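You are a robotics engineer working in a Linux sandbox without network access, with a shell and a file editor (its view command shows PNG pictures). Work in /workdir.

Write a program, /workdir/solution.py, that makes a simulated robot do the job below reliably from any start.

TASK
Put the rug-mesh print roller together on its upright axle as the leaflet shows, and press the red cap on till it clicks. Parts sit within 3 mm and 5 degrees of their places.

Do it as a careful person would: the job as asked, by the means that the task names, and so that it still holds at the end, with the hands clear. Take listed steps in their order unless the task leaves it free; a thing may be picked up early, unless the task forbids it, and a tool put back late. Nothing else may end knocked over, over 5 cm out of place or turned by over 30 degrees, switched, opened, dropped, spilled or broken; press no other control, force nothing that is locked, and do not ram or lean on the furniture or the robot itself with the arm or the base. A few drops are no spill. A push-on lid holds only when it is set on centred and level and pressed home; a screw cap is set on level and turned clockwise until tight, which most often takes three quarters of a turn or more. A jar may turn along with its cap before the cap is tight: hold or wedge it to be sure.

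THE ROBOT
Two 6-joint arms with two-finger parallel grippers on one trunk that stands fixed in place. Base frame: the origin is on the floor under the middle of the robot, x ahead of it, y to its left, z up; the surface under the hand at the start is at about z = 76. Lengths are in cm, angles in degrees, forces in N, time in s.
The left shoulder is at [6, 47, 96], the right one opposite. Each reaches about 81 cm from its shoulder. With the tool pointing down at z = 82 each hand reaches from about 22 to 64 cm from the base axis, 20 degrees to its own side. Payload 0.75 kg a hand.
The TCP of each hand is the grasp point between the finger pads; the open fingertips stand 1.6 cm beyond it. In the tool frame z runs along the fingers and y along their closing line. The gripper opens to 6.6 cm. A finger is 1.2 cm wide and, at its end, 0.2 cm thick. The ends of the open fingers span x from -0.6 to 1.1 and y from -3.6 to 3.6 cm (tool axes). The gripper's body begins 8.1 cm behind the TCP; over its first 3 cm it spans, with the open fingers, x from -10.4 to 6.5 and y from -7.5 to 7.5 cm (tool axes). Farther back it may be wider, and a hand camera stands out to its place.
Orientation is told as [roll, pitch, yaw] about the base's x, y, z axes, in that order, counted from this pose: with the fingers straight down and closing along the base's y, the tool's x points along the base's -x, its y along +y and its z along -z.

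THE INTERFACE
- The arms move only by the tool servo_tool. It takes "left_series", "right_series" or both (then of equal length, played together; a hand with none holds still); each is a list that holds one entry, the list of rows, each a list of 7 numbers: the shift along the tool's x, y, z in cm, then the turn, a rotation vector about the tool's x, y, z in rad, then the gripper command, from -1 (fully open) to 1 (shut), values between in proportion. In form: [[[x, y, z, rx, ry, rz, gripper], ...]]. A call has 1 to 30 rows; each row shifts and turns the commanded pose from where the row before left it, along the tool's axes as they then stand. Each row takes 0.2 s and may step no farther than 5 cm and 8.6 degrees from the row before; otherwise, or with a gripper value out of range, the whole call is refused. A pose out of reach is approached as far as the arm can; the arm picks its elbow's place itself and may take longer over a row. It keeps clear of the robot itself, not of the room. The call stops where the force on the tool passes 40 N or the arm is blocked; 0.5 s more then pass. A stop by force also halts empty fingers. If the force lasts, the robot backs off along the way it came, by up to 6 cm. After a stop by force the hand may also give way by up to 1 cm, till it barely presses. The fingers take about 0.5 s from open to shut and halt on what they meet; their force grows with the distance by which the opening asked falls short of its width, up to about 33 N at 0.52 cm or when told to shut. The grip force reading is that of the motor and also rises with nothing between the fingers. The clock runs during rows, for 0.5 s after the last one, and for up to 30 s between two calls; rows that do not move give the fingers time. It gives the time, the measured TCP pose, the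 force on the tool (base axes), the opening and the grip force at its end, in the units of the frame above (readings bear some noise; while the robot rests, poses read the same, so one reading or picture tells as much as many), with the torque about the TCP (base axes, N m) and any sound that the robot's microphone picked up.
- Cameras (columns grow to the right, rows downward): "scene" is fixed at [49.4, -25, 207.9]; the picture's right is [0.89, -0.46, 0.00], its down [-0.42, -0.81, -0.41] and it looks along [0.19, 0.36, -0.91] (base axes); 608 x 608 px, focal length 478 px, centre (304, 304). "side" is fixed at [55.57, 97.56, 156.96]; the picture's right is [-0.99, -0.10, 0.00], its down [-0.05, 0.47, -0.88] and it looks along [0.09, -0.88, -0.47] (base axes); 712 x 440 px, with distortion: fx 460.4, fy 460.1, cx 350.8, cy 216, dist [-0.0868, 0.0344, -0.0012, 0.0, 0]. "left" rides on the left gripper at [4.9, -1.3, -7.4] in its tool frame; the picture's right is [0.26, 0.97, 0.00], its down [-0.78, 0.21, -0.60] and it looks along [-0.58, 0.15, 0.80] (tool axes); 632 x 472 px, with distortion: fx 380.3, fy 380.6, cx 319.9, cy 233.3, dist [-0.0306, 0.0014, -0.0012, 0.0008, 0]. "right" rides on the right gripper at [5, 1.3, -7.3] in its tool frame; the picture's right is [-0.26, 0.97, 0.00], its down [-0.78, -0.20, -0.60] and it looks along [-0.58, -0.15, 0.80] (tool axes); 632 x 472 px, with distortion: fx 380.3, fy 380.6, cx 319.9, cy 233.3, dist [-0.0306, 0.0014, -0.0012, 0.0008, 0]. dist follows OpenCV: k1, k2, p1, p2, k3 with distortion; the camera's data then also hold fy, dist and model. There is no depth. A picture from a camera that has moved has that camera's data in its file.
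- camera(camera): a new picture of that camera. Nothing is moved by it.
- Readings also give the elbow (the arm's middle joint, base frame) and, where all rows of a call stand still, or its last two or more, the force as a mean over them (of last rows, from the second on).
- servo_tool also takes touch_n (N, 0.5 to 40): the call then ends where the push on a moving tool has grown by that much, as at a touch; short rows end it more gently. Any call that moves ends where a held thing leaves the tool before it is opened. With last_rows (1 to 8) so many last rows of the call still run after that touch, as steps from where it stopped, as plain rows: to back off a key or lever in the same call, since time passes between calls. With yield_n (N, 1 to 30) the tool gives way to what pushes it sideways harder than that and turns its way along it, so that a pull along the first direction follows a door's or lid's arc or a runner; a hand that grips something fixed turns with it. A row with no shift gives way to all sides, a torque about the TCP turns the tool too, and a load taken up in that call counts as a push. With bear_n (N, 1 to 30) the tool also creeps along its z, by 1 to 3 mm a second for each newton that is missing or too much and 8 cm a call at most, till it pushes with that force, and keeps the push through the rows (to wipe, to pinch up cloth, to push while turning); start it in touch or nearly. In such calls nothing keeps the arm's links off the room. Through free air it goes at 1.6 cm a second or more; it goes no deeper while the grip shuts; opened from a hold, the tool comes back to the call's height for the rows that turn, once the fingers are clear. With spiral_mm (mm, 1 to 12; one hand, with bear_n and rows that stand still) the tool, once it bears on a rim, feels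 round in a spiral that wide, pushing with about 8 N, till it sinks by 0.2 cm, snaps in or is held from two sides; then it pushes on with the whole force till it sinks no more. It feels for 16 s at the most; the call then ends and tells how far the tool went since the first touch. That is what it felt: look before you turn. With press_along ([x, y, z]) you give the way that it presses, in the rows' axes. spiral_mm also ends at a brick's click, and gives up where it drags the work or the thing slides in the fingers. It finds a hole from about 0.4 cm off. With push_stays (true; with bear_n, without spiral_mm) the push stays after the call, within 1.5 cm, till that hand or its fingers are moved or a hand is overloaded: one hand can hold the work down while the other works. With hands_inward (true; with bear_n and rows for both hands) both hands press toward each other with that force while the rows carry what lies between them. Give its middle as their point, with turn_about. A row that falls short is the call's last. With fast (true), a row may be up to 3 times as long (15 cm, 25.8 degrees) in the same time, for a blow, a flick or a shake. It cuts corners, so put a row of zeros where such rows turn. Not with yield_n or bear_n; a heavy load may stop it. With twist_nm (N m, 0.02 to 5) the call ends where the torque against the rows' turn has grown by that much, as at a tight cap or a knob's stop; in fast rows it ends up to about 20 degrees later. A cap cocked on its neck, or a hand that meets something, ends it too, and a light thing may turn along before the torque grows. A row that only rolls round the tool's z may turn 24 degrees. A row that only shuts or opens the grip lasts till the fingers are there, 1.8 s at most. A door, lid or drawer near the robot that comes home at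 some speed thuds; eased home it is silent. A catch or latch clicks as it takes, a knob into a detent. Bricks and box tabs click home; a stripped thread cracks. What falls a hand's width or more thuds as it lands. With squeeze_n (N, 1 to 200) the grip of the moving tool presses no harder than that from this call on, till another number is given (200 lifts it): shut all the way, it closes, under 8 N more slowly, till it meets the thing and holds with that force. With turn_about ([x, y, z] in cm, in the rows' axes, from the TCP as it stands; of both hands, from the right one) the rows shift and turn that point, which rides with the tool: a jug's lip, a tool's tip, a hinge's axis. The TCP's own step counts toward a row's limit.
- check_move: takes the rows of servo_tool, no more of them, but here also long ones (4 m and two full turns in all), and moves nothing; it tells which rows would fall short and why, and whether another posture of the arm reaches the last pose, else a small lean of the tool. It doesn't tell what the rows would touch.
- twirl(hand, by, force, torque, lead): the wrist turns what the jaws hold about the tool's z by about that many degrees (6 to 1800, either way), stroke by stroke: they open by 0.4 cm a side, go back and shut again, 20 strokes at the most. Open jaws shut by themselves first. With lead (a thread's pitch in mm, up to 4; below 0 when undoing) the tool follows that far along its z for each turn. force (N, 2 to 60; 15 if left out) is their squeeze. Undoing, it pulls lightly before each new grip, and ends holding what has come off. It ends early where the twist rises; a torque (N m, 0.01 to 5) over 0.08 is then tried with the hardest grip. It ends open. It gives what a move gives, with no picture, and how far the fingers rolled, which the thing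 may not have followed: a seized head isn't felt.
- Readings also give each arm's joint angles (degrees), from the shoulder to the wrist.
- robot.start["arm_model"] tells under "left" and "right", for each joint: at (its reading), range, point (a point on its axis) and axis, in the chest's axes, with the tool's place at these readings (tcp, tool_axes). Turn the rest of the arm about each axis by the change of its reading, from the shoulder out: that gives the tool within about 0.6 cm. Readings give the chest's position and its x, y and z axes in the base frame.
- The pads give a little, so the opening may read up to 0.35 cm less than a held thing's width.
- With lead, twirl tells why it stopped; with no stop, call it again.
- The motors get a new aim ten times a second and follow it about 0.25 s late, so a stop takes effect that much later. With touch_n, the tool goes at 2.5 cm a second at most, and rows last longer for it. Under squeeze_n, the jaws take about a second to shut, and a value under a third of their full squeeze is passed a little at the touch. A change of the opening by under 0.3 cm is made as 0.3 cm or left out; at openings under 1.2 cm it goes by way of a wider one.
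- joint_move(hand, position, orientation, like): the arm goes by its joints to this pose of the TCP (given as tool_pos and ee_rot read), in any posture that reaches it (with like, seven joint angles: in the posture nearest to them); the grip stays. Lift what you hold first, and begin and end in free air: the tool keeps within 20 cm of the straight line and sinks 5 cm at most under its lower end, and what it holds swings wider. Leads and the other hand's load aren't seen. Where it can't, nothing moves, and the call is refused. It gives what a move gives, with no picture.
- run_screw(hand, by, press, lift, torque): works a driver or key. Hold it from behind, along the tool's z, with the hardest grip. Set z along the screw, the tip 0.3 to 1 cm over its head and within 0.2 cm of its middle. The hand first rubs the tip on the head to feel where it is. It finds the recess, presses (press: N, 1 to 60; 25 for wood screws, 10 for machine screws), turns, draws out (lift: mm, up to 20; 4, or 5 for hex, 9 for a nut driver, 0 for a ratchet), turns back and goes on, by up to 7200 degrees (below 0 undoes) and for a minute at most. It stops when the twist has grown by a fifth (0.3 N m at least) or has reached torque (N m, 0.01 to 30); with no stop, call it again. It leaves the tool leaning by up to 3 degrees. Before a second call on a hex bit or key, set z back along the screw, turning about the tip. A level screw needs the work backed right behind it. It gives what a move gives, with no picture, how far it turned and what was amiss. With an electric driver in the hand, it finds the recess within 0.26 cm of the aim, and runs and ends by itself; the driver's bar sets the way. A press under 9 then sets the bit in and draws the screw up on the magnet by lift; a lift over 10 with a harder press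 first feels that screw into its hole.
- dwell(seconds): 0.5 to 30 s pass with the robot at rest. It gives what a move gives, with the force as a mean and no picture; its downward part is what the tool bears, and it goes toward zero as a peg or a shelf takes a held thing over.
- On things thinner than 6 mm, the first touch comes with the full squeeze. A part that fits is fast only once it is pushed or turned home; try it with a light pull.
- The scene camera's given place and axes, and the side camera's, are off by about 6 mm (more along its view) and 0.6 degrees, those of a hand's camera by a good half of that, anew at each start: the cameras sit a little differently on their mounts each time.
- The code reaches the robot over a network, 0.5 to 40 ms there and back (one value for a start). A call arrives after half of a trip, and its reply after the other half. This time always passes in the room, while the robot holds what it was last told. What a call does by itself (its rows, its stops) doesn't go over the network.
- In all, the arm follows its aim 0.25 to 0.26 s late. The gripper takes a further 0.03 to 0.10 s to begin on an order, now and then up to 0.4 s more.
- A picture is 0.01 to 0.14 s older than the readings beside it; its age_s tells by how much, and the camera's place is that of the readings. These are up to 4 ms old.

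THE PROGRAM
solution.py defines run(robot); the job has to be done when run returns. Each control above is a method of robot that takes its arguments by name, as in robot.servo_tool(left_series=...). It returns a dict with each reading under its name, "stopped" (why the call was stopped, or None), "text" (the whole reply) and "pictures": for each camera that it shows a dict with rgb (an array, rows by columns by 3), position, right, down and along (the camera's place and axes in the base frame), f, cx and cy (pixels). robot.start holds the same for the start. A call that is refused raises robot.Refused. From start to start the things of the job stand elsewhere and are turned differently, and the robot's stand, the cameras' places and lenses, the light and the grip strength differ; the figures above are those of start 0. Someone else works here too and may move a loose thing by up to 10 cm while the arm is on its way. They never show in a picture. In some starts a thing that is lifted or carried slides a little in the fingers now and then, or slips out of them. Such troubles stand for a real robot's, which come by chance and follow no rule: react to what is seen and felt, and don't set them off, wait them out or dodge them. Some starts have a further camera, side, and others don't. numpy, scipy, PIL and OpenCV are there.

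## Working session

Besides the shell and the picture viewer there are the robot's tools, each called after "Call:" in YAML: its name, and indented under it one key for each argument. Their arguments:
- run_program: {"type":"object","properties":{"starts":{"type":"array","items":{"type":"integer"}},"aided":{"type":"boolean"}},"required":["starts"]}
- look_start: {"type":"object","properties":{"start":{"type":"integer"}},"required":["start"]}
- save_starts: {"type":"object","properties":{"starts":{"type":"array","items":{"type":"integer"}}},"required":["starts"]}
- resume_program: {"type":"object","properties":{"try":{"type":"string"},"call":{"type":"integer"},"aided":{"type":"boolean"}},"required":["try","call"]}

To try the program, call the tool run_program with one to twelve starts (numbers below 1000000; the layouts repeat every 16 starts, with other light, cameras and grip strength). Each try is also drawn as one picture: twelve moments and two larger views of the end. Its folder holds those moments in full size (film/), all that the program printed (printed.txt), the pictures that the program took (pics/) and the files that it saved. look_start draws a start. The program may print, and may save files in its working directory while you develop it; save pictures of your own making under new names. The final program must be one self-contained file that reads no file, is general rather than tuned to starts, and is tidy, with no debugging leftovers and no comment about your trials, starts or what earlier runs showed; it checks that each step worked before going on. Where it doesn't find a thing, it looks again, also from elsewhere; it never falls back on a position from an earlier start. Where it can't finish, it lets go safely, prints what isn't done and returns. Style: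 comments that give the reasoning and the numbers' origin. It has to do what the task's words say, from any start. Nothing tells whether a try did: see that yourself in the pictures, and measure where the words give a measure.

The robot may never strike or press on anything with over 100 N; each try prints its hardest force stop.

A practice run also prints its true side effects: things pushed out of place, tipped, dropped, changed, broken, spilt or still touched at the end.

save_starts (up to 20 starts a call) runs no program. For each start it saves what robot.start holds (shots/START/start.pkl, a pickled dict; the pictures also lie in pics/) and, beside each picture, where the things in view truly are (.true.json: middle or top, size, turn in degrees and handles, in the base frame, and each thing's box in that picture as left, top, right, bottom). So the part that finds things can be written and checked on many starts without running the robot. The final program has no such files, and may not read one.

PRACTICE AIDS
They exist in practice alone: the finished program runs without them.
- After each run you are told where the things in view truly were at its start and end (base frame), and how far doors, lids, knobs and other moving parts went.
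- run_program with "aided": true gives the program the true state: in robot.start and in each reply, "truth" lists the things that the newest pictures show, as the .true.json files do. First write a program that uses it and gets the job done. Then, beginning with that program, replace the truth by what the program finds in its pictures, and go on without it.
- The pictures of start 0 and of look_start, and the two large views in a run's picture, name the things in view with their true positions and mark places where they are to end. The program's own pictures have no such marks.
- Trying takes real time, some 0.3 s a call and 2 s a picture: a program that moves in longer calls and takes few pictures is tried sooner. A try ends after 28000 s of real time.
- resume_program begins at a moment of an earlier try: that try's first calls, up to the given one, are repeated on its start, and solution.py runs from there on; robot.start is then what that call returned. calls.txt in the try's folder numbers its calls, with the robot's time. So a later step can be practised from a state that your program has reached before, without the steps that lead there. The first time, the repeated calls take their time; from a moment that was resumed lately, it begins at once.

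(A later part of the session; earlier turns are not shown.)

```bash
cd /workdir && cat src/h_hand.py src/i_plan.py
```

```text
# ---------------------------------------------------------------- moving an arm

class Trouble(Exception):
    """A step did not work; the job looks round and tries again."""


class Hand(Arm):
    """An arm that moves to true poses. A joint rests short of its aim by its sag and its friction,
    so each aim is set ahead by both; what the model misses is learned on the way as an offset."""

    # For each joint a constant and a share of its lever (cm), from comparing aims with readings.
    SAG = np.array([[0, 1.13, -0.5, 0, 0, 0], [0, -0.031, 0.02, 0, -0.03, 0]]) * DEG
    FRICTION = np.array([[0.2, -0.19, 0.27, 0.1, 0.05, 0.27], [0, 0.0175, 0, 0, 0, 0]]) * DEG
    # N cm for each radian, from pressing the fingers on the table.
    STIFFNESS = np.array([430, 430, 430, 140, 140, 140]) / DEG

    def __init__(self, robot, name):
        super().__init__(name, robot.start)
        self.robot, self.readings = robot, robot.start
        self.aim = self.read_pose(robot.start)
        self.offset = np.zeros(6)
        self.opening = OPEN
        self.held = None
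        self.clicked = False
        self.axle = AXLE.copy()

    @property
    def joints(self):
        return inverse(self.read_pose(self.readings))

    @property
    def tool(self):
        return self.tool_at(self.joints)

    @property
    def gap(self):
        return self.readings[self.name + "_finger_gap"]

    def balls(self, gap=None):
        """The outline of the gripper with what it holds."""
        found = [gripper_balls(self.side, round(self.gap if gap is None else gap, 1))]
        if self.held:
            found.append(part_balls(self.held.shape, self.held.frame))
        return [np.concatenate(field) for field in zip(*found)]

    def strain(self, tools):
        """How awkward these poses are for the arm; infinite within some degrees of its limits."""
        q = np.moveaxis(self.joints_for(tools), -1, 0) / DEG
        cost = ((np.maximum(75 - q[2], 0) / 22) ** 2 + (q[3] / 40) ** 2
                + (np.maximum(35 - q[4], 0) / 15) ** 2 + (q[5] / 100) ** 2)
        possible = ((q[1] < 66) & (q[2] > 38) & (q[2] < 150) & (abs(q[3]) < 100)
                    & (q[4] > 14) & (q[4] < 121) & (abs(q[5]) < 165))
        return np.where(possible, cost, np.inf)

    def slack(self, joints):
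        """By how much the aims lead these joints at the middle of their friction, and that friction."""
        levers = forward(joints)[1]
        return (self.offset + self.SAG[0] + self.SAG[1] * levers,
                np.maximum(self.FRICTION[0] + self.FRICTION[1] * levers, 0.05 * DEG))

    def call(self, control, **arguments):
        try:
            reply = getattr(self.robot, control)(**arguments)
        except self.robot.Refused as refusal:
            raise Trouble("%s was refused: %s" % (control, refusal))
        self.clicked |= any(sound in str(reply.get("heard")) for sound in ("snap", "click"))
        if control != "camera":
            self.readings = reply
            dbg('aim', hand=self.name, aim=inverse(self.aim), joints=self.joints, offset=self.offset.copy(), held=bool(self.held))  #DBG
        if reply["stopped"]:
            # A stop takes the commanded pose back to where the tool is.
            self.aim = self.read_pose(self.readings)
            raise Trouble("the %s arm %s" % (self.name, reply["stopped"]))
        return reply

    def resync(self):
        """Rows only shift the commanded pose, which no reading tells; a joint move sets it to a known one."""
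        self.offset[:] = 0
        self.aim = forward(self.joints + self.slack(self.joints)[0])[0]
        angles = Rotation.from_matrix(self.aim[:3, :3] @ spin(1, np.pi)).as_euler("xyz", degrees=True)
        self.call("joint_move", hand=self.name, position=(self.aim[:3, 3] + self.shoulder).tolist(),
                  orientation=angles.tolist(), like=self.readings[self.name + "_joint angles"])

    def send(self, aims, rest=1, **options):
        """Play aims for the tool's pose as rows, followed by rows that stand still."""
        rows, grip = [], 1 - 2 * self.opening / OPEN
        for goal in aims:
            # Beyond its reach the arm would cut the command short, and self.aim would be wrong.
            wrist = placed(goal, -HAND * UP)
            start, goal = self.aim, shifted(goal, min(REACH - norm(wrist), 0) * unit(wrist))
            count = int(max(norm((goal - start)[:3, 3]) / 4.8, norm(turn_between(start, goal)) / (8.3 * DEG))) + 1
            for k in range(count):
                after = blend(start, goal, (k + 1) / count)
                rows.append([*(inv(self.aim) @ after)[:3, 3], *turn_between(self.aim, after).round(9), grip])
                self.aim = after
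        rows = np.array(rows + [[0] * 6 + [grip]] * rest, float).tolist()
        for first in range(0, len(rows), 30):
            self.call("servo_tool", **{self.name + "_series": [rows[first:first + 30]]}, **options)

    def learn(self, before):
        """Correct the offsets by how the joints have followed their aims since they stood at before."""
        joints = self.joints
        sag, friction = self.slack(joints)
        lead, went = inverse(self.aim) - joints - sag, joints - before
        stuck = abs(went) < 0.1 * DEG
        expected = np.where(stuck, np.clip(lead, -friction, friction), np.sign(went) * friction)
        gain = np.where(stuck, 1, [0.6, 0.6, 0.6, 1, 1, 1])
        self.offset = np.clip(self.offset + gain * (lead - expected), -2.5 * DEG, 2.5 * DEG)

    def follow(self, tools):
        """Go through these poses."""
        path = self.joints_for(tools)
        sag, friction = self.slack(path)
        leads = [np.clip((inverse(self.aim) - self.joints - sag[0]) / friction[0], -1, 1)]
        for move in np.diff(np.vstack([self.joints, path]), axis=0):
            leads.append(np.clip(leads[-1] + move / (0.05 * DEG), -1, 1))
        self.send(forward(path + sag + friction * leads[1:])[0])
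        if norm((self.tool - tools[-1])[:3, 3]) > 3:
            raise Trouble("the %s arm did not get where it was sent" % self.name)
        self.learn(self.joints)

    def step(self, goal, point, learn=True):
        """One move that takes a point in the tool frame towards goal; returns what is then missing.

        Rows that turn make the wrist stray by some tenths of a degree, so the aim is only
        shifted, by the least that gets there when each joint sticks within its friction.
        """
        before = self.joints
        sag, friction = self.slack(before)
        shift = turned(self.board, goal - placed(self.tool, point))
        for size in (0.3, 0.1, 0.03, 0.01):
            shifts = shift + size * lattice(*[np.arange(-4, 5)] * 3)
            aims = inverse(shifted(self.aim, shifts)) - sag
            missing = goal - placed(self.tool_at(np.clip(before, aims - friction, aims + friction)), point)
            shift = shifts[(norm(missing * [1, 1, 0.5]) ** 2 + 0.002 * norm(shifts) ** 2).argmin()]
        self.send([shifted(self.aim, shift)])
        if learn:
            self.learn(before)
        dbg('step', missing=goal - placed(self.tool, point), goal=goal, shift=shift, learn=learn)  #DBG
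        return goal - placed(self.tool, point)

    def home_in(self, goal, point, tolerance, tries=4):
        """Correct till the point is within tolerance sideways; its height matters less."""
        for _ in range(tries):
            if norm((goal - placed(self.tool, point)) * [1, 1, 0.4]) > tolerance:
                self.step(goal, point)

    def glide(self, goal, point, stride, learn=True):
        """Take the point straight to goal in short strides; False if something is in the way.

        Half a centimetre of lag is more than friction makes, and means a push of some 5 N.
        """
        way = goal - placed(self.tool, point)
        count = int(norm(way) / stride) + 1
        aside = way * [1, 1, 0] if norm(way[:2]) < 0.4 else 0
        for k in range(count):
            if self.step(goal + ((k + 1) / count - 1) * (way - aside), point, learn) @ unit(way) > 0.5 and k > 0:
                return False
        return True

    def press(self, tool, force):
        """Hold a pose, with each aim ahead by what its joint gives when the tool bears down."""
        joints = self.joints_for(tool)
        self.send([forward(joints + self.slack(joints)[0] + force * forward(joints)[1] / self.STIFFNESS)[0]], rest=2)

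    def route(self, start, goal, stride):
        """Poses from start to goal: by the joints, but with the height changing evenly."""
        ends = self.joints_for(np.array([start, goal]))
        count = int(max(norm((goal - start)[:3, 3]), 22 * abs(ends[1] - ends[0]).max()) / stride) + 1
        tools = self.tool_at(np.linspace(*ends, count + 1))
        tools[:, 2, 3] = np.linspace(start[2, 3], goal[2, 3], count + 1)
        return tools[1:]

    def slide(self, goal):
        """Go to a pose along a straight line."""
        start = self.tool
        shares = np.linspace(0, 1, int(norm((goal - start)[:3, 3]) / 1.5) + 2)[1:]
        self.follow(np.array([blend(start, goal, share) for share in shares]))

    def travel(self, goal, parts):
        """Go up, across and down to a pose, no higher than it takes to clear everything."""
        start, balls = self.tool, self.balls()
        ends = np.array([start, goal])
        lowest = (placed(ends[:, None], balls[0])[..., 2] - balls[1]).min(1)
        enough = min(1.5, clearance(balls, ends, parts).min() - 0.15)
        # A part that was moved unseen stands 7 cm high at most; short ways need not mind that.
        short = norm((goal - start)[:2, 3]) < 3 and norm(turn_between(start, goal)) < 15 * DEG
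        best = None
        for level in ([0] if short else []) + list(np.arange(8.5, 18, 1.5)):
            tops = shifted(ends, np.maximum(level - lowest, 0)[:, None] * UP)
            legs = [(a, b) for a, b in zip([start, *tops], [*tops, goal]) if abs(a - b).max() > 1e-6]
            room = min([clearance(balls, self.route(*leg, 1.2), parts).min() for leg in legs] + [9])
            if best is None or (room > best[0] + 0.1 and (self.joints_for(tops)[:, 2] > 25 * DEG).all()):
                best = room, legs
            if best[0] >= enough:
                break
        if best[0] < min(enough, 0.1):
            raise Trouble("no free way for the %s hand" % self.name)
        if best[1]:
            # Each leg ends with a row that stands still, so that the corners aren't cut.
            legs = [self.route(*leg, 2.5 if self.held else 3.5) for leg in best[1]]
            self.follow(np.concatenate([tools for leg in legs for tools in (leg, leg[-1:])][:-1]))

    def retreat(self, level, parts):
        """Bring the fingertips up to a level: straight up, or backwards where that has more room."""
        tool = self.tool
        rise = level - placed(tool, TIP * UP)[2]
        if rise > 0:
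            ways = np.array([UP, tool[:3, 2] / min(tool[2, 2], -0.5)]) * rise
            room = clearance(self.balls(), shifted(tool, ways[:, None] * np.linspace(0.15, 1, 10)[:, None]), parts)
            self.slide(shifted(tool, ways[int(room[1].min() > room[0].min() + 0.1 and room[0].min() < 0.15)]))

    def park(self, parts):
        """Rest the hand at its own side, out of the other's way and out of the scene camera's sight."""
        rest = pose(attitude(-self.side * 25 * DEG, 0), [26, self.side * 38, TABLE_HEIGHT + 27])
        goal = inv(self.board) @ rest
        if norm((goal - self.tool)[:3, 3]) > 5:
            self.travel(goal, parts)

    def set_fingers(self, opening, rest=3, **options):
        self.opening = min(opening, OPEN)
        self.send([], rest, **options)

    def picture(self):
        view = self.view(self.call("camera", camera=self.name)["pictures"][self.name], self.readings)
        dbg('view', view=view, hand=self)  #DBG
        return view

    def heading_to(self, point):
        offset = point - self.root(self.errors)[:3, 3]
        return np.arctan2(offset[1], offset[0])

    def viewpoint(self, point, distance, heading, lean, parts, margin=1.5):
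        """The free pose nearest to the wish that shows a point between the fingertips, or None."""
        changes = lattice(np.arange(-60, 61, 12.0), np.arange(-20, 31, 10.0), [0, -3, 4])
        sight = placed(self.mount(), unit([0, -0.2, 1]) * (distance + changes[:, 2:]))
        rotations = attitude(heading + changes[:, 0] * DEG, lean + changes[:, 1] * DEG)
        tools = pose(rotations, point - turned(rotations, sight))
        eyes = (tools @ self.mount())[:, :3, 3]
        rays = point + np.linspace(2.5, 10, 11)[:, None] * unit(eyes - point)[:, None]
        hidden = room_distance(rays, [part for part in parts if norm((part.centre - point)[:2]) > 1]).min(1) < 0.3
        cost = ((changes / [20, 14, 3]) ** 2).sum(1) + 0.3 * self.strain(tools) + 6 * hidden
        cost[clearance(self.balls(OPEN), tools, parts) < margin] = np.inf
        return tools[cost.argmin()] if cost.min() < np.inf else None

    def look(self, point, distance, turn, lean, parts, margin=1.5):
        """A list with the view of a point, or an empty one if the hand cannot get there.

        turn is counted from the line between shoulder and point; it and lean are in degrees.
        """
        tool = self.viewpoint(point, distance, self.heading_to(point) + turn * DEG, lean * DEG, parts, margin)
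        if tool is None:
            return []
        if self.opening < OPEN:
            self.retreat(AXLE_TOP + 1.5, parts)
            self.set_fingers(OPEN)
        self.travel(tool, parts)
        self.send([])
        return [self.picture()]


# ---------------------------------------------------------------- choosing grips

HEADINGS = np.arange(0, 360, 7.5) * DEG
RISES = np.array([0.4, 0.9, 1.5, 2.2, 3, 4, 5, 6.5, 8])
# Angles between the fingers and a part's axis. With a positive one the camera looks at the
# part from the side and sees the axle under it; the others serve only to move a part.
LEANS = np.array([22, 30, 14, 38, 45, 52, 60, 75, 90, 5, -5, -14, -22, -30, -38, -45, -60, -75, -90]) * DEG
# Costs are in the units of Hand.strain. Each further pick of a part is a further risk.
AWKWARD, STAND_DOWN, LAY_DOWN, HARD = 6, 4, 10, 16

Grip = namedtuple("Grip", "cost hold width")
Grasp = namedtuple("Grasp", "cost hand tool opening width way_out direct")
Landing = namedtuple("Landing", "cost tool drop")


def across(shape, lean, raised=0.0):
    """A part's pose in the tool frame when it is gripped across, the fingers leaning against its axis."""
    back = 0.5 * abs(np.sin(lean))
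    # The fingertips' lower corners stay a little above a flat part's foot. A tall part is taken
    # above its middle, so that it hangs and the camera sees both its ends.
    lowest = back * np.cos(lean) + 0.48 * abs(np.sin(lean))
    height = 0.8 if shape.half > 2 else shape.spare - shape.half + lowest
    rotation = attitude(0, lean)
    return inv(pose(rotation, (height + raised) * UP - (TIP - back) * rotation[:, 2]))


def grips(kind):
    shape = SHAPES[kind]
    for lean in LEANS:
        for raised in (0, 1.2, -0.8) if shape.half > 2 else (0, 0.2):
            cost = min(((lean / DEG - 22) / 25) ** 2, 1.5) + 1.5 * (raised != 0)
            yield Grip(cost, across(shape, lean, raised), 2 * shape.radius)
            if kind == "cap":
                yield Grip(cost, across(shape, lean, raised) @ FLIP, 2 * shape.radius)
    if kind == "cap":
        for way in (-1, 1):
            yield Grip(2, pose(along([0, way, 0]), (TIP - 0.5) * UP), 2 * shape.half)


def tightness(room):
    return np.where(room > 0.12, 8 * np.maximum(0.55 - room, 0), np.inf)


def landings(hand, part, up, seat, parts, lift=8, drops=0.5):
    """Ways round, best first, to lower a held part from lift cm up till its middle is at seat.

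    up is the direction in the tool frame that is to point upwards. Where the gripper has no
    room that far down, it lets go up to drops cm above.
    """
    rotations = spin(2, HEADINGS[::2] if drops < 1 else HEADINGS) @ along(up).T
    tools = pose(rotations, seat - rotations @ part.centre)
    cost = (hand.strain(tools) + hand.strain(shifted(tools, lift * UP))) / 2
    good = np.argsort(cost)[:min(16, np.isfinite(cost).sum())]
    drop = np.r_[0, RISES]
    balls = gripper_balls(hand.side, 2 * part.shape.radius + 1.0)
    room = clearance(balls, shifted(tools[good, None], (drop + 0.4 * (drop == 0))[:, None] * UP), parts)
    room[:, 0] = np.where(clearance(balls, tools[good], parts) > 0.05, room[:, 0], 0)
    room = np.minimum.accumulate(room[:, ::-1], 1)[:, ::-1]
    total = cost[good, None] + tightness(room - 0.2 * (drop > 0)) + np.where(drop <= drops, 0.7 * drop, np.inf)
    found = [Landing(row.min(), tools[k], drop[row.argmin()]) for k, row in zip(good, total) if row.min() < np.inf]
    return sorted(found, key=lambda option: option.cost)


def lean_of(part):
    """The angle between the fingers and a held part's axis, signed as in LEANS."""
    return np.arctan2(-part.axis[0], -part.axis[2]) if abs(part.axis[1]) < 0.5 else np.pi


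def onto_axle(hand, part, height, parts):
    """The best way to lower a held part over the axle to its seat at this height, or None."""
    # Pressing the cap from far aside would load the wrist too much.
    if not 7 * DEG < lean_of(part) < (42 if part.kind == "cap" else 56) * DEG:
        return None
    lift = AXLE_TOP + HOVER + part.shape.half - height
    found = landings(hand, part, part.axis, AXLE + height * UP, parts, lift, 0 if part.kind == "cap" else 5)
    return found[0] if found else None


def onto_board(hand, part, parts, hands, upright, count):
    """Ways to put a held part down, standing or lying, at some free spots from which a hand gets to the axle."""
    shape = part.shape
    up = part.axis if upright else -unit(UP - part.axis[2] * part.axis)
    if up[2] > -0.45 or (part.kind == "disc" and not upright):
        return []
    spots = lattice(np.arange(-6, 6.1, 1.5), np.arange(-21, 21.1, 1.5), [0])
    column = spots[:, None] + np.array([1.6, 3, 6])[:, None] * UP
    width = (shape.radius if upright else np.hypot(shape.radius, shape.half)) + 1.2
    around = column[:, :, None] + np.vstack([0 * UP, ring(8) * width / 2, ring(16) * width])
    spots = spots[room_distance(around, parts).min((1, 2)) > 0.55]
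    crowd = np.maximum(7 - room_distance(spots + 8 * UP, parts), 0)
    spots = spots + (BOARD[2] + (shape.half if upright else shape.radius)) * UP

    def easiest(hand, points, up):
        rotations = spin(2, HEADINGS[::3]) @ along(up).T
        return hand.strain(pose(rotations, points[..., None, :] - rotations @ part.centre)).min(-1)

    usual = across(shape, 25 * DEG)[:3, 2]
    again = np.min([easiest(other, spots, usual) + easiest(other, AXLE + 13 * UP, usual) for other in hands], 0)
    cost = again + easiest(hand, spots, up) + 0.4 * crowd + 0.02 * spots[:, 0] ** 2
    found = []
    for _ in range(count):
        if np.isfinite(cost).any():
            spot = spots[cost.argmin()]
            ways = landings(hand, part, up, spot, parts)
            found += [way._replace(cost=(way.cost + cost.min()) / 2) for way in (ways[:1] if upright else ways[::2])]
            cost[norm(spots - spot) < 4] = np.inf
    return sorted(found, key=lambda option: option.cost)


def approach(hand, part, grip, tool, others):
    """The cheapest opening and way in for a grip: straight down, or along the fingers."""
    best = Grasp(np.inf, hand, tool, None, grip.width, None, False)
    for extra, play in ((0, 1.4), (0.6, 0.7)):
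        balls = gripper_balls(hand.side, grip.width + play)
        if best.cost <= extra or clearance(balls, tool, others) < 0.05:
            continue
        for further, way in [(0, UP), (0.3, -tool[:3, 2])][:1 if on_axle(part) else 2]:
            path = shifted(tool, np.vstack([np.outer(np.r_[0, RISES], way), RISES[-1] * way + np.outer([2, 4, 6], UP)]))
            room = min(clearance(balls, path[1:], others).min(), 0.25 + clearance(balls, path, [part]).min())
            cost = extra + further + tightness(room)
            if cost < best.cost and clearance(part_balls(part.shape, grip.hold), path[2:], others).min() > -0.1:
                best = best._replace(cost=cost, opening=grip.width + play, way_out=way)
    return best


def choose_grasp(hands, part, others, height, limit=40, takers=None):
    """The best grasp of a part, or None. With its seat's height, one that goes straight there is preferred."""
    frames = part.frame @ pose(spin(2, HEADINGS), np.zeros(3))
    if part.kind != "cap":
        frames = np.concatenate([frames, frames @ FLIP])
    options, onward, best = [], {}, None
    for hand in takers or hands:
        for number, grip in enumerate(grips(part.kind)):
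            tools = frames @ inv(grip.hold)
            cost = grip.cost + hand.strain(tools) + 0.3 * hand.strain(shifted(tools, 9 * UP))
            lean = lean_of(Part(part.kind, grip.hold)) / DEG
            least = 0 if height and 7 < lean < 56 else STAND_DOWN if abs(lean) < 62 else LAY_DOWN
            options += [(cost[k] + least, cost[k], hand, number, grip, tools[k])
                        for k in np.nonzero((tools[:, 2, 2] < -0.45) & (cost < limit))[0]]

    def carry_on(hand, held):
        direct = height and onto_axle(hand, held, height, others)
        if direct and direct.cost < AWKWARD:
            return direct.cost, True
        for upright, cost in ((True, STAND_DOWN), (False, LAY_DOWN)):
            for way in onto_board(hand, held, others, hands, upright, 2):
                return cost + way.cost, False
        return np.inf, False

    for least, cost, hand, number, grip, tool in sorted(options, key=lambda option: option[0]):
        if least >= limit:
            break
        if cost + onward.get((hand, number), [0])[0] >= limit:
            continue
        grasp = approach(hand, part, grip, tool, others)
        if least + grasp.cost < limit:
            if (hand, number) not in onward:
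                onward[hand, number] = carry_on(hand, Part(part.kind, grip.hold))
            further, direct = onward[hand, number]
            if cost + grasp.cost + further < limit:
                limit = cost + grasp.cost + further
                best = grasp._replace(cost=limit, direct=direct)
    return best


def choose_part(hands, loose, stack):
    """The part to take next, its seat's height (None if it is only to be moved) and the grasp."""
    kind, height = STEPS[len(stack)]
    due = [part for part in loose if part.kind == kind]
    due = [part for part in due if on_axle(part)] or due

    def option(part, seat, others=loose + stack, limit=40):
        return part, seat, choose_grasp(hands, part, [other for other in others if other is not part], seat, limit)

    def cost_later(part):
        step = max(k for k, step in enumerate(STEPS) if step[0] == part.kind)
        below = [Part(kind, pose(np.eye(3), AXLE + z * UP)) for kind, z in STEPS[:step]]
        grasp = option(part, STEPS[step][1], below, HARD)[2]
        return grasp.cost if grasp else HARD

    if not stack:
        # The growing stack may shut a part in. Of the discs that one goes first; others are moved.
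        later = {part: cost_later(part) for part in loose}
        due.sort(key=lambda part: -later[part])
        for part in loose:
            if later[part] >= HARD and part not in due[:1] and option(part, None, limit=HARD)[2]:
                return option(part, None)
    for part in due:
        found = option(part, height, limit=HARD)
        if found[2]:
            return found
        # Another part may stand in the way.
        for other in loose:
            rest = [some for some in loose + stack if some is not other]
            if 0 < norm(other.centre - part.centre) < 18 and option(part, height, rest, HARD)[2]:
                found = option(other, None, limit=HARD)
                if found[2]:
                    return found
    return min([option(part, height) for part in due], key=lambda found: found[2].cost if found[2] else np.inf)


def choose_place(hand, part, parts, hands):
    """Where to put a held part down so that the next grip on it is easy, or None."""
    for upright, count in ((True, 4), (False, 2)):
        best, limit = None, 40
        for way in onto_board(hand, part, parts, hands, upright, count):
            again = choose_grasp(hands, Part(part.kind, way.tool @ part.frame), parts, STEPS[-1][1],
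                                 limit - way.cost)
            if again:
                best, limit = way, way.cost + again.cost
        if best:
            return best
    return None
```

```bash
cd /workdir && cat src/c_view.py src/d_models.py src/e_arm.py
```

```text
# ---------------------------------------------------------------- pictures

# A model's edge, point by point: its direction, the way out of the body, and a weight that
# is 0 where the edge is hidden. tint tells how red, green and blue change on the way out;
# all zeros stands for a change of any kind.
Edge = namedtuple("Edge", "points tangents outward weight tint")


def edge(points, tangents, outward, tint, weight=1.0):
    full = [np.broadcast_to(a, points.shape) for a in (tangents, outward, tint)]
    return Edge(points, full[0], full[1], np.broadcast_to(weight, points.shape[:-1]), full[2])


def line(a, b, count, outward, tint, weight=1.0):
    a, b = np.asarray(a, float), np.asarray(b, float)
    points = a + np.outer((np.arange(count) + 0.5) / count, b - a)
    return edge(points, unit(b - a), np.asarray(outward, float), tint, weight)


def joined(edges):
    axis = edges[0].weight.ndim - 1
    return Edge(*(np.concatenate(field, axis) for field in zip(*edges)))


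class View:
    """A picture, freed of lens distortion, with the pose of its camera."""

    def __init__(self, picture, camera):
        self.lens = np.array([[picture["f"], 0, picture["cx"]],
                              [0, picture.get("fy", picture["f"]), picture["cy"]], [0, 0, 1.0]])
        rgb = np.ascontiguousarray(picture["rgb"]).astype(np.float32)
        rgb = cv2.undistort(rgb, self.lens, np.asarray(picture.get("dist", np.zeros(5)), float))
        self.rgb = cv2.GaussianBlur(rgb, (0, 0), 0.7)
        self.camera = camera
        self.open = np.ones(rgb.shape[:2], np.float32)

    def pixels(self, points, camera=None):
        camera = self.camera if camera is None else camera
        local = (points - camera[..., None, :3, 3]) @ camera[..., :3, :3] @ self.lens.T
        return local[..., :2] / np.maximum(local[..., 2:], 0.05)

    def sample(self, image, pixels):
        """Interpolated values of an image; 0 outside of it."""
        flat = np.clip(pixels, -9, 9999).reshape(-1, 2).astype(np.float32)
        rows = np.resize(flat, (len(flat) // 1000 + 1, 1000, 2))
        values = cv2.remap(image, rows, None, cv2.INTER_LINEAR)
        values = values.reshape(-1, *image.shape[2:])[:len(flat)]
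        return values.reshape(pixels.shape[:-1] + image.shape[2:])

    def sees(self, pixels):
        return self.sample(self.open, pixels) > 0.99

    def cover(self, corners, margin, camera=None):
        """Leave out what a convex body hides."""
        hull = cv2.convexHull(np.clip(self.pixels(corners, camera), -9999, 9999).astype(np.int32))
        cv2.fillConvexPoly(self.open, hull, 0)
        cv2.polylines(self.open, [hull], True, 0, 2 * margin + 1)

    def across(self, model, camera):
        """Where a model edge lies in the picture, and its outward normals there."""
        at = self.pixels(model.points, camera)
        normal = unit(self.pixels(model.points + 0.01 * model.tangents, camera) - at)[..., ::-1] * [1, -1]
        outward = self.pixels(model.points + 0.01 * model.outward, camera) - at
        return at, normal * np.where(dot(normal, outward) < 0, -1, 1)[..., None]

    def match(self, model, reach, camera, masked):
        """Search across each point of a model edge, up to reach pixels, for the real edge."""
        at, normal = self.across(model, camera)
        steps = np.arange(-reach - 1, reach + 1.1, 0.5)
        path = at[:, None] + steps[:, None] * normal[:, None]
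        colours = self.sample(self.rgb, path)
        seen = self.sees(path) if masked else colours.max(-1) > 0
        level = colours.mean((1, 2))[:, None, None] + 20
        slope = (colours[:, 2:] - colours[:, :-2]) / level
        strength = np.where(model.tint.any(1)[:, None], dot(slope, model.tint[:, None]), norm(slope))
        before, middle, after = strength[:, :-2], strength[:, 1:-1], strength[:, 2:]
        peaks = (middle >= before) & (middle > after) & seen[:, :-4] & seen[:, 4:]
        merit = np.sqrt(np.maximum(middle, 0)) * peaks * np.exp(-0.5 * (steps[2:-2] / reach) ** 2)
        best = np.arange(len(at)), merit.argmax(1)
        bend = np.minimum(before + after - 2 * middle, -1e-9)[best]
        offset = steps[2:-2][best[1]] + 0.25 * np.clip((before - after)[best] / bend, -2, 2)
        # Grain makes slopes of some 1.5 % a pixel; from 5 % on an edge is beyond doubt.
        trust = np.clip((middle[best] * peaks[best] - 0.015) / 0.035, 0, 1)
        visible = model.weight * seen[:, len(steps) // 2]
        return Match(at + offset[:, None] * normal, normal, trust * visible, visible)


Match = namedtuple("Match", "pixels normal weight visible")


def misses(scenes, matches):
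    return np.concatenate([dot(view.pixels(model.points, camera) - match.pixels, match.normal)
                           for (view, model, camera, _), match in zip(scenes, matches)])


def solve(model, matches, x, mean, spread, scale, noise):
    """Gauss-Newton steps on matched edges; misses beyond scale pixels lose their say."""
    weight = np.concatenate([match.weight for match in matches]) / noise ** 2
    for _ in range(2):
        miss = misses(model(x), matches)
        slopes = np.array([(misses(model(x + step), matches) - miss) * 1e3
                           for step in np.diag(spread) * 1e-3])
        weighted = slopes * weight / (1 + (miss / scale) ** 2) ** 2
        information = weighted @ slopes.T + np.eye(len(x))
        x = x - spread * np.linalg.solve(information, weighted @ miss + (x - mean) / spread)
    return x, inv(information) * np.outer(spread, spread)


Fit = namedtuple("Fit", "x covariance support seen matches")


def fit(model, x, spread, reaches, mean=None, noise=2.0):
    """Fit parameters x, expected within spread of mean, to the edges in some pictures.

    model(x) lists (view, edge, camera, masked). support tells, for each entry, the share
    of the visible points that found an edge within about a pixel, and seen their number.
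    """
    mean = x if mean is None else mean
    for reach in reaches:
        matches = [view.match(outline, reach, camera, masked) for view, outline, camera, masked in model(x)]
        x, covariance = solve(model, matches, x, mean, np.asarray(spread, float), 0.8 * reach, noise)
    found = [(match.weight * np.exp(-0.5 * (misses([scene], [match]) / 1.2) ** 2)).sum()
             for scene, match in zip(model(x), matches)]
    seen = np.array([match.visible.sum() for match in matches])
    return Fit(x, covariance, np.array(found) / (seen + 1e-6), seen, matches)


# ---------------------------------------------------------------- what the fixed things look like

def outline(shape, eye, count=36):
    """The edges of a turned body that an eye (or many), given in the body's frame, sees."""
    eye = eye[..., None, :]
    radial, edges = ring(count), []
    around = np.cross(UP, radial)
    rims = np.array(shape.rims)
    slopes = unit(np.diff(rims, axis=0)[:, ::-1] * [1, -1])
    faces = [-UP] + [r * radial + z * UP for r, z in slopes] + [UP]
    for (radius, height), below, above in zip(rims, faces, faces[1:]):
        points = radius * radial + height * UP + 0 * eye
        facing = sum(dot(eye - points, face) > 0 for face in (below, above))
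        tint = np.where(facing[..., None] == 1, shape.tint, shape.crease)
        edges.append(edge(points, around, below + above, tint, np.choose(facing, [0, 1, shape.crease_weight])))
    bearing, distance = np.arctan2(eye[..., 1], eye[..., 0]), norm(eye[..., :2])
    for low, high, (r, z) in zip(rims, rims[1:], slopes):
        cosine = (r * low[0] + z * (low[1] - eye[..., 2])) / (r * distance + 1e-9)
        steps = count // 4 if shape.rims[-1][1] > 2 else 2
        profile = low + np.outer((np.arange(steps) + 0.5) / steps, high - low)
        for side in (-1, 1):
            out = spin(2, bearing + side * np.arccos(np.clip(cosine, -1, 1)))[..., 0]
            edges.append(edge(profile[:, :1] * out + profile[:, 1:] * UP, r * UP - z * out, r * out + z * UP,
                              shape.tint, 1.0 * (abs(cosine) < 1)))
    for radius, height, tint in shape.holes:
        radial = ring(count if radius > 1 else count // 3)
        points = radius * radial + height * UP + 0 * eye
        steep = unit(eye - points)[..., 2] * np.sign(height) > 0.15
        edges.append(edge(points, np.cross(UP, radial), radial, tint, 1.0 * steep))
    return joined(edges)


def mesh_outline(shape, eye):
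    """The sleeve from close by, where its mesh shows: the near end's rim, both sides and seven ribs."""
    radial = ring(36)
    around, end = np.cross(UP, radial), np.sign(eye[2])
    facing = 1.0 * (unit(eye - end * shape.half * UP)[2] * end > 0.15)
    edges = [edge(radius * radial + end * shape.half * UP, around, radial, tint, facing)
             for radius, tint in ((1.925, ANY), (1.77, -DARKER))]
    bearings = np.arctan2(eye[1], eye[0]) + np.array([-1, 1]) * np.arccos(min(2.05 / norm(eye[:2]), 1))
    edges += [line(2.05 * out - 2.6 * UP, 2.05 * out + 2.6 * UP, 16, out, ANY) for out in spin(2, bearings)[..., 0]]
    for k in range(-3, 4):
        # The ribs are threads of 0.19 cm, 0.906 cm apart; the last one's far edge is the sleeve's own.
        middle = 1.98 * radial + 0.906 * k * end * UP
        sight = unit(eye - middle)
        normal = unit(np.cross(around, sight))
        normal *= np.sign(normal[:, 2:] * end)
        front = 1.0 * (dot(sight, radial) > 0.1)
        for way in (-1, 1):
            last = k == -3 and way == -1
            edges.append(edge(middle + 0.095 * way * normal, around, way * normal,
                              ANY if last else -LESS_TEAL, front * (1 if last else 0.5)))
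    return joined(edges)


def seen_in(view, shape, frame, edges_of=outline):
    """A body's outline as a view would show it, in the form that fit() takes."""
    camera = inv(frame) @ view.camera
    return view, edges_of(shape, camera[:3, 3]), camera, True


def axle_seen_in(view, foot, bare_from):
    """The same for the axle: its two sides from a height up, its flat tip and, if bare, its collar."""
    camera = shifted(view.camera, -foot)
    eye = camera[:3, 3]
    bearings = np.arctan2(eye[1], eye[0]) + np.array([-1, 1]) * np.arccos(min(AXLE_RADIUS / norm(eye[:2]), 1))
    low, high = bare_from + 0.3, AXLE_TOP - 0.35
    edges = [line(AXLE_RADIUS * out + low * UP, AXLE_RADIUS * out + high * UP, int(3 * (high - low)) + 3, out, ANY)
             for out in spin(2, bearings)[..., 0]]
    radial = ring(16)
    edges.append(edge(0.15 * radial + AXLE_TOP * UP, np.cross(UP, radial), radial, LESS_BLUE))
    if bare_from <= COLLAR_TOP:
        edges.append(edge(COLLAR_RADIUS * radial + COLLAR_TOP * UP, np.cross(UP, radial), radial, LESS_BLUE,
                          1.0 * (radial @ unit(eye * [1, 1, 0]) > -0.85)))
    return view, joined(edges), camera, True


def board_edge(spacing=0.5):
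    corners = BOARD * [[-1, -1, 1], [1, -1, 1], [1, 1, 1], [-1, 1, 1]] - 0.08 * UP
    return joined([line(a, b, int(norm(b - a) / spacing), np.cross(unit(b - a), UP), DARKER)
                   for a, b in zip(corners, np.roll(corners, -1, 0))])


def finger_point(side, gap, front, outer, back):
    """A point on one of a finger's four long edges, back cm behind its tip, in the tool frame.

    Widths and slopes are measured on the fingers' outlines in the hand cameras.
    """
    x = 0.48 + 0.211 * back if front else -0.48 - 0.345 * back
    y = min(0.25 + 0.414 * back, 2.9) if outer else 0.093 * back
    return np.array([x, side * (gap / 2 + y), TIP - back])


def finger_edge(gap):
    """The three edges of each finger that the hand's camera sees against the room."""
    edges = []
    for side in (-1, 1):
        spans = [((0, 0, 0), (1, 0, 0), 10, [0, -side, 1]), ((1, 1, 0.2), (1, 1, 2.8), 20, [1, 0, 0]),
                 ((0, 0, 0.2), (0, 0, 5.5), 20, [-1, 0, 0])]
        edges += [line(finger_point(side, gap, *a), finger_point(side, gap, *b), count, out, LIGHTER)
                  for a, b, count, out in spans]
    return joined(edges)


def board_contrast(view, frames):
    """For many board poses in the camera's frame, how well each explains the picture."""
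    log = np.log(cv2.GaussianBlur(view.rgb, (0, 0), 1.5) + 20)
    light = np.where(view.open > 0, log[..., 1] + log[..., 2], np.nan).astype(np.float32) / 2
    teal = np.clip(log[..., 1] - log[..., 0] + 0.1, 0, 0.3) * view.open
    rim = board_edge(1.5)
    handle = np.linspace(*HANDLE_ENDS, 12)
    scores = []
    for batch in np.array_split(inv(frames), len(frames) // 2000 + 1):
        inner, outer = (view.sample(light, view.pixels(rim.points + d * rim.outward, batch))
                        for d in (-0.6, 0.6))
        step = np.where((inner > 4) & (outer > 3), np.clip(inner - outer, -0.3, 0.3), 0)
        scores.append(step.sum(1) + view.sample(teal, view.pixels(handle, batch)).sum(1))
    return np.concatenate(scores)


def scene_view(picture):
    axes = np.array([picture["right"], picture["down"], picture["along"]], float).T
    return View(picture, pose(Rotation.from_matrix(axes).as_matrix(), picture["position"]))


def find_board(view):
    """The board's pose in the base frame: the best of all places and turns in the arms' reach."""
    def frames(x):
        return pose(spin(2, x[..., 2]), np.stack([x[..., 0], x[..., 1], 0 * x[..., 0] + TABLE_HEIGHT], -1))

    places = lattice(np.arange(26, 60, 1.0), np.arange(-26, 27, 1.0), np.arange(0, 360, 4) * DEG)
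    best = places[board_contrast(view, inv(view.camera) @ frames(places)).argmax()]
    rim = board_edge()
    found = fit(lambda x: [(view, rim, inv(frames(x)) @ view.camera, True)], best, [1, 1, 3 * DEG], [4, 3, 2])
    return frames(found.x), found.support[0]


# ---------------------------------------------------------------- where an arm truly is

class Arm:
    """Maps an arm's readings to the true poses of its fingers and camera, in the board's frame.

    The readings are some degrees off. That is put down to joint offsets, joints that sag with
    their lever, the shoulder's place and the camera's mount, all fitted to pictures of the board.
    """

    SPREAD = np.r_[[1 * DEG] * 3, [4 * DEG] * 3, [1.5 * DEG / 50] * 6, [0.5 * DEG] * 2, 1.5 * DEG, 2, 2, 0.8,
                   [0.4 * DEG] * 3, [0.4] * 3, [0.1] * 3]

    def __init__(self, name, start):
        self.name = name
        self.side = 1 if name == "left" else -1
        self.shoulder = np.add(start["chest position"], start["arm_model"][name]["point"][1])
        self.board = np.eye(4)
        self.errors = np.zeros(len(self.SPREAD))
        self.board_hue = np.zeros(2)
        self.fingers = None
        look, right = unit([-0.577, 0.153 * self.side, 0.802]), unit([0.256 * self.side, 0.967, 0])
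        axes = Rotation.from_matrix(np.c_[right, np.cross(look, right), look]).as_matrix()
        self.nominal_mount = pose(axes, [4.5, -1.3 * self.side, -7.38])

    def read_pose(self, readings):
        """The tool's pose about the shoulder as the motors tell it."""
        angles = Rotation.from_euler("xyz", readings[self.name + "_ee_rot"], degrees=True)
        return pose(angles.as_matrix() @ spin(1, np.pi), readings[self.name + "_tool_pos"] - self.shoulder)

    def root(self, errors):
        return inv(self.board) @ pose(np.eye(3), self.shoulder) @ nudge(errors[12:18])

    def mount(self, errors=None):
        return self.nominal_mount @ nudge((self.errors if errors is None else errors)[18:24])

    def tool_at(self, joints, errors=None):
        errors = self.errors if errors is None else errors
        true = joints + errors[:6] + errors[6:12] * forward(joints)[1]
        return self.root(errors) @ forward(true)[0] @ pose(np.eye(3), PADS + errors[24:27])

    def joints_for(self, tool):
        true = inverse(inv(self.root(self.errors)) @ tool @ pose(np.eye(3), -PADS - self.errors[24:27]))
        joints = true - self.errors[:6]
        for _ in range(2):
            joints = true - self.errors[:6] - self.errors[6:12] * forward(joints)[1]
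        return joints

    def view(self, picture, readings):
        view = View(picture, None)
        view.joints, view.gap = inverse(self.read_pose(readings)), readings[self.name + "_finger_gap"]
        self.settle(view)
        return view

    def settle(self, view, margin=3):
        """Give a view its pose by the present calibration, and leave out the fingers."""
        view.tool = self.tool_at(view.joints)
        view.camera = view.tool @ self.mount()
        view.board_hue = self.board_hue
        view.open[:] = 1
        for side in (-1, 1):
            corners = [finger_point(side, view.gap, front, outer, back)
                       for front in (0, 1) for outer in (0, 1) for back in (0, 6)]
            view.cover(np.array(corners), margin, self.mount())

    def scenes(self, views, errors, model):
        cameras = self.tool_at(np.array([view.joints for view in views]), errors) @ self.mount(errors)
        return [(view, model, camera, True) for view, camera in zip(views, cameras)]

    def find_fingers(self, views):
        """Fit the mount to the open fingers, which stay dark while the room changes behind them."""
        merged = copy(views[0])
        merged.rgb = np.max([view.rgb for view in views], 0).clip(0, 140)
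        fingers, red = finger_edge(OPEN), merged.rgb[..., 0]
        shifts = lattice(*[np.arange(-1.2, 1.21, 0.1)] * 2, np.arange(-1.5, 1.51, 0.25))
        at, normal = merged.across(fingers, self.nominal_mount @ pose(np.eye(3), shifts))
        contrast = merged.sample(red, at + 4 * normal) - merged.sample(red, at - 4 * normal)
        errors = np.zeros(len(self.SPREAD))
        errors[21:24] = shifts[contrast.sum(1).argmax()]

        def model(x):
            return [(merged, fingers, self.mount(x), False)]

        return model, fit(model, errors, self.SPREAD, [8, 6, 4, 3], 0 * errors)

    def align(self, view, limit):
        """Turn a view's camera, by up to limit degrees, till the board fits: its score and pose."""
        self.settle(view)
        steps = np.arange(-limit, limit + 0.1) * DEG
        turns = lattice(steps, steps, steps[::2])
        tried = view.camera @ pose(Rotation.from_rotvec(turns).as_matrix(), np.zeros(3))
        scores = board_contrast(view, inv(tried)) - norm(turns) / (limit * DEG)
        return scores.max(), tried[scores.argmax()]

    def calibrate(self, views):
        """Fit the errors to pictures of the board; returns the share of its rim that was found."""
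        rim, zero = board_edge(), np.zeros(len(self.SPREAD))
        fingers, found = self.find_fingers(views)
        self.errors, matches, used = found.x, found.matches, []

        def model(x):
            return fingers(x) + self.scenes(used, x, rim)

        # A corner alone fits in many ways, so the pictures that show most of the board lead.
        for view in sorted(views, key=lambda view: -self.align(view, 12)[0]):
            camera = self.align(view, 6 if used else 12)[1]
            found = fit(lambda x: [(view, rim, camera @ nudge(x), True)], np.zeros(6),
                        [2 * DEG] * 3 + [1.5] * 3, [20, 16, 12, 8, 5, 3])
            if found.support[0] > 0.55:
                used, matches = used + [view], matches + found.matches
                for scale in (60, 20, 8, 3):
                    self.errors, _ = solve(model, matches, self.errors, zero, self.SPREAD, scale, 3.0)
        self.fingers = fingers
        return self.polish(views, [14, 10, 6, 4, 3, 2])

    def polish(self, views, reaches):
        rim = board_edge()
        found = fit(lambda x: self.fingers(x) + self.scenes(views, x, rim), self.errors, self.SPREAD,
                    reaches, 0 * self.errors, 3.0)
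        self.errors = found.x
        for view in views:
            self.settle(view)
        self.board_hue[:] = np.median(np.concatenate([board_hues(view) for view in views]), 0)
        return found
```

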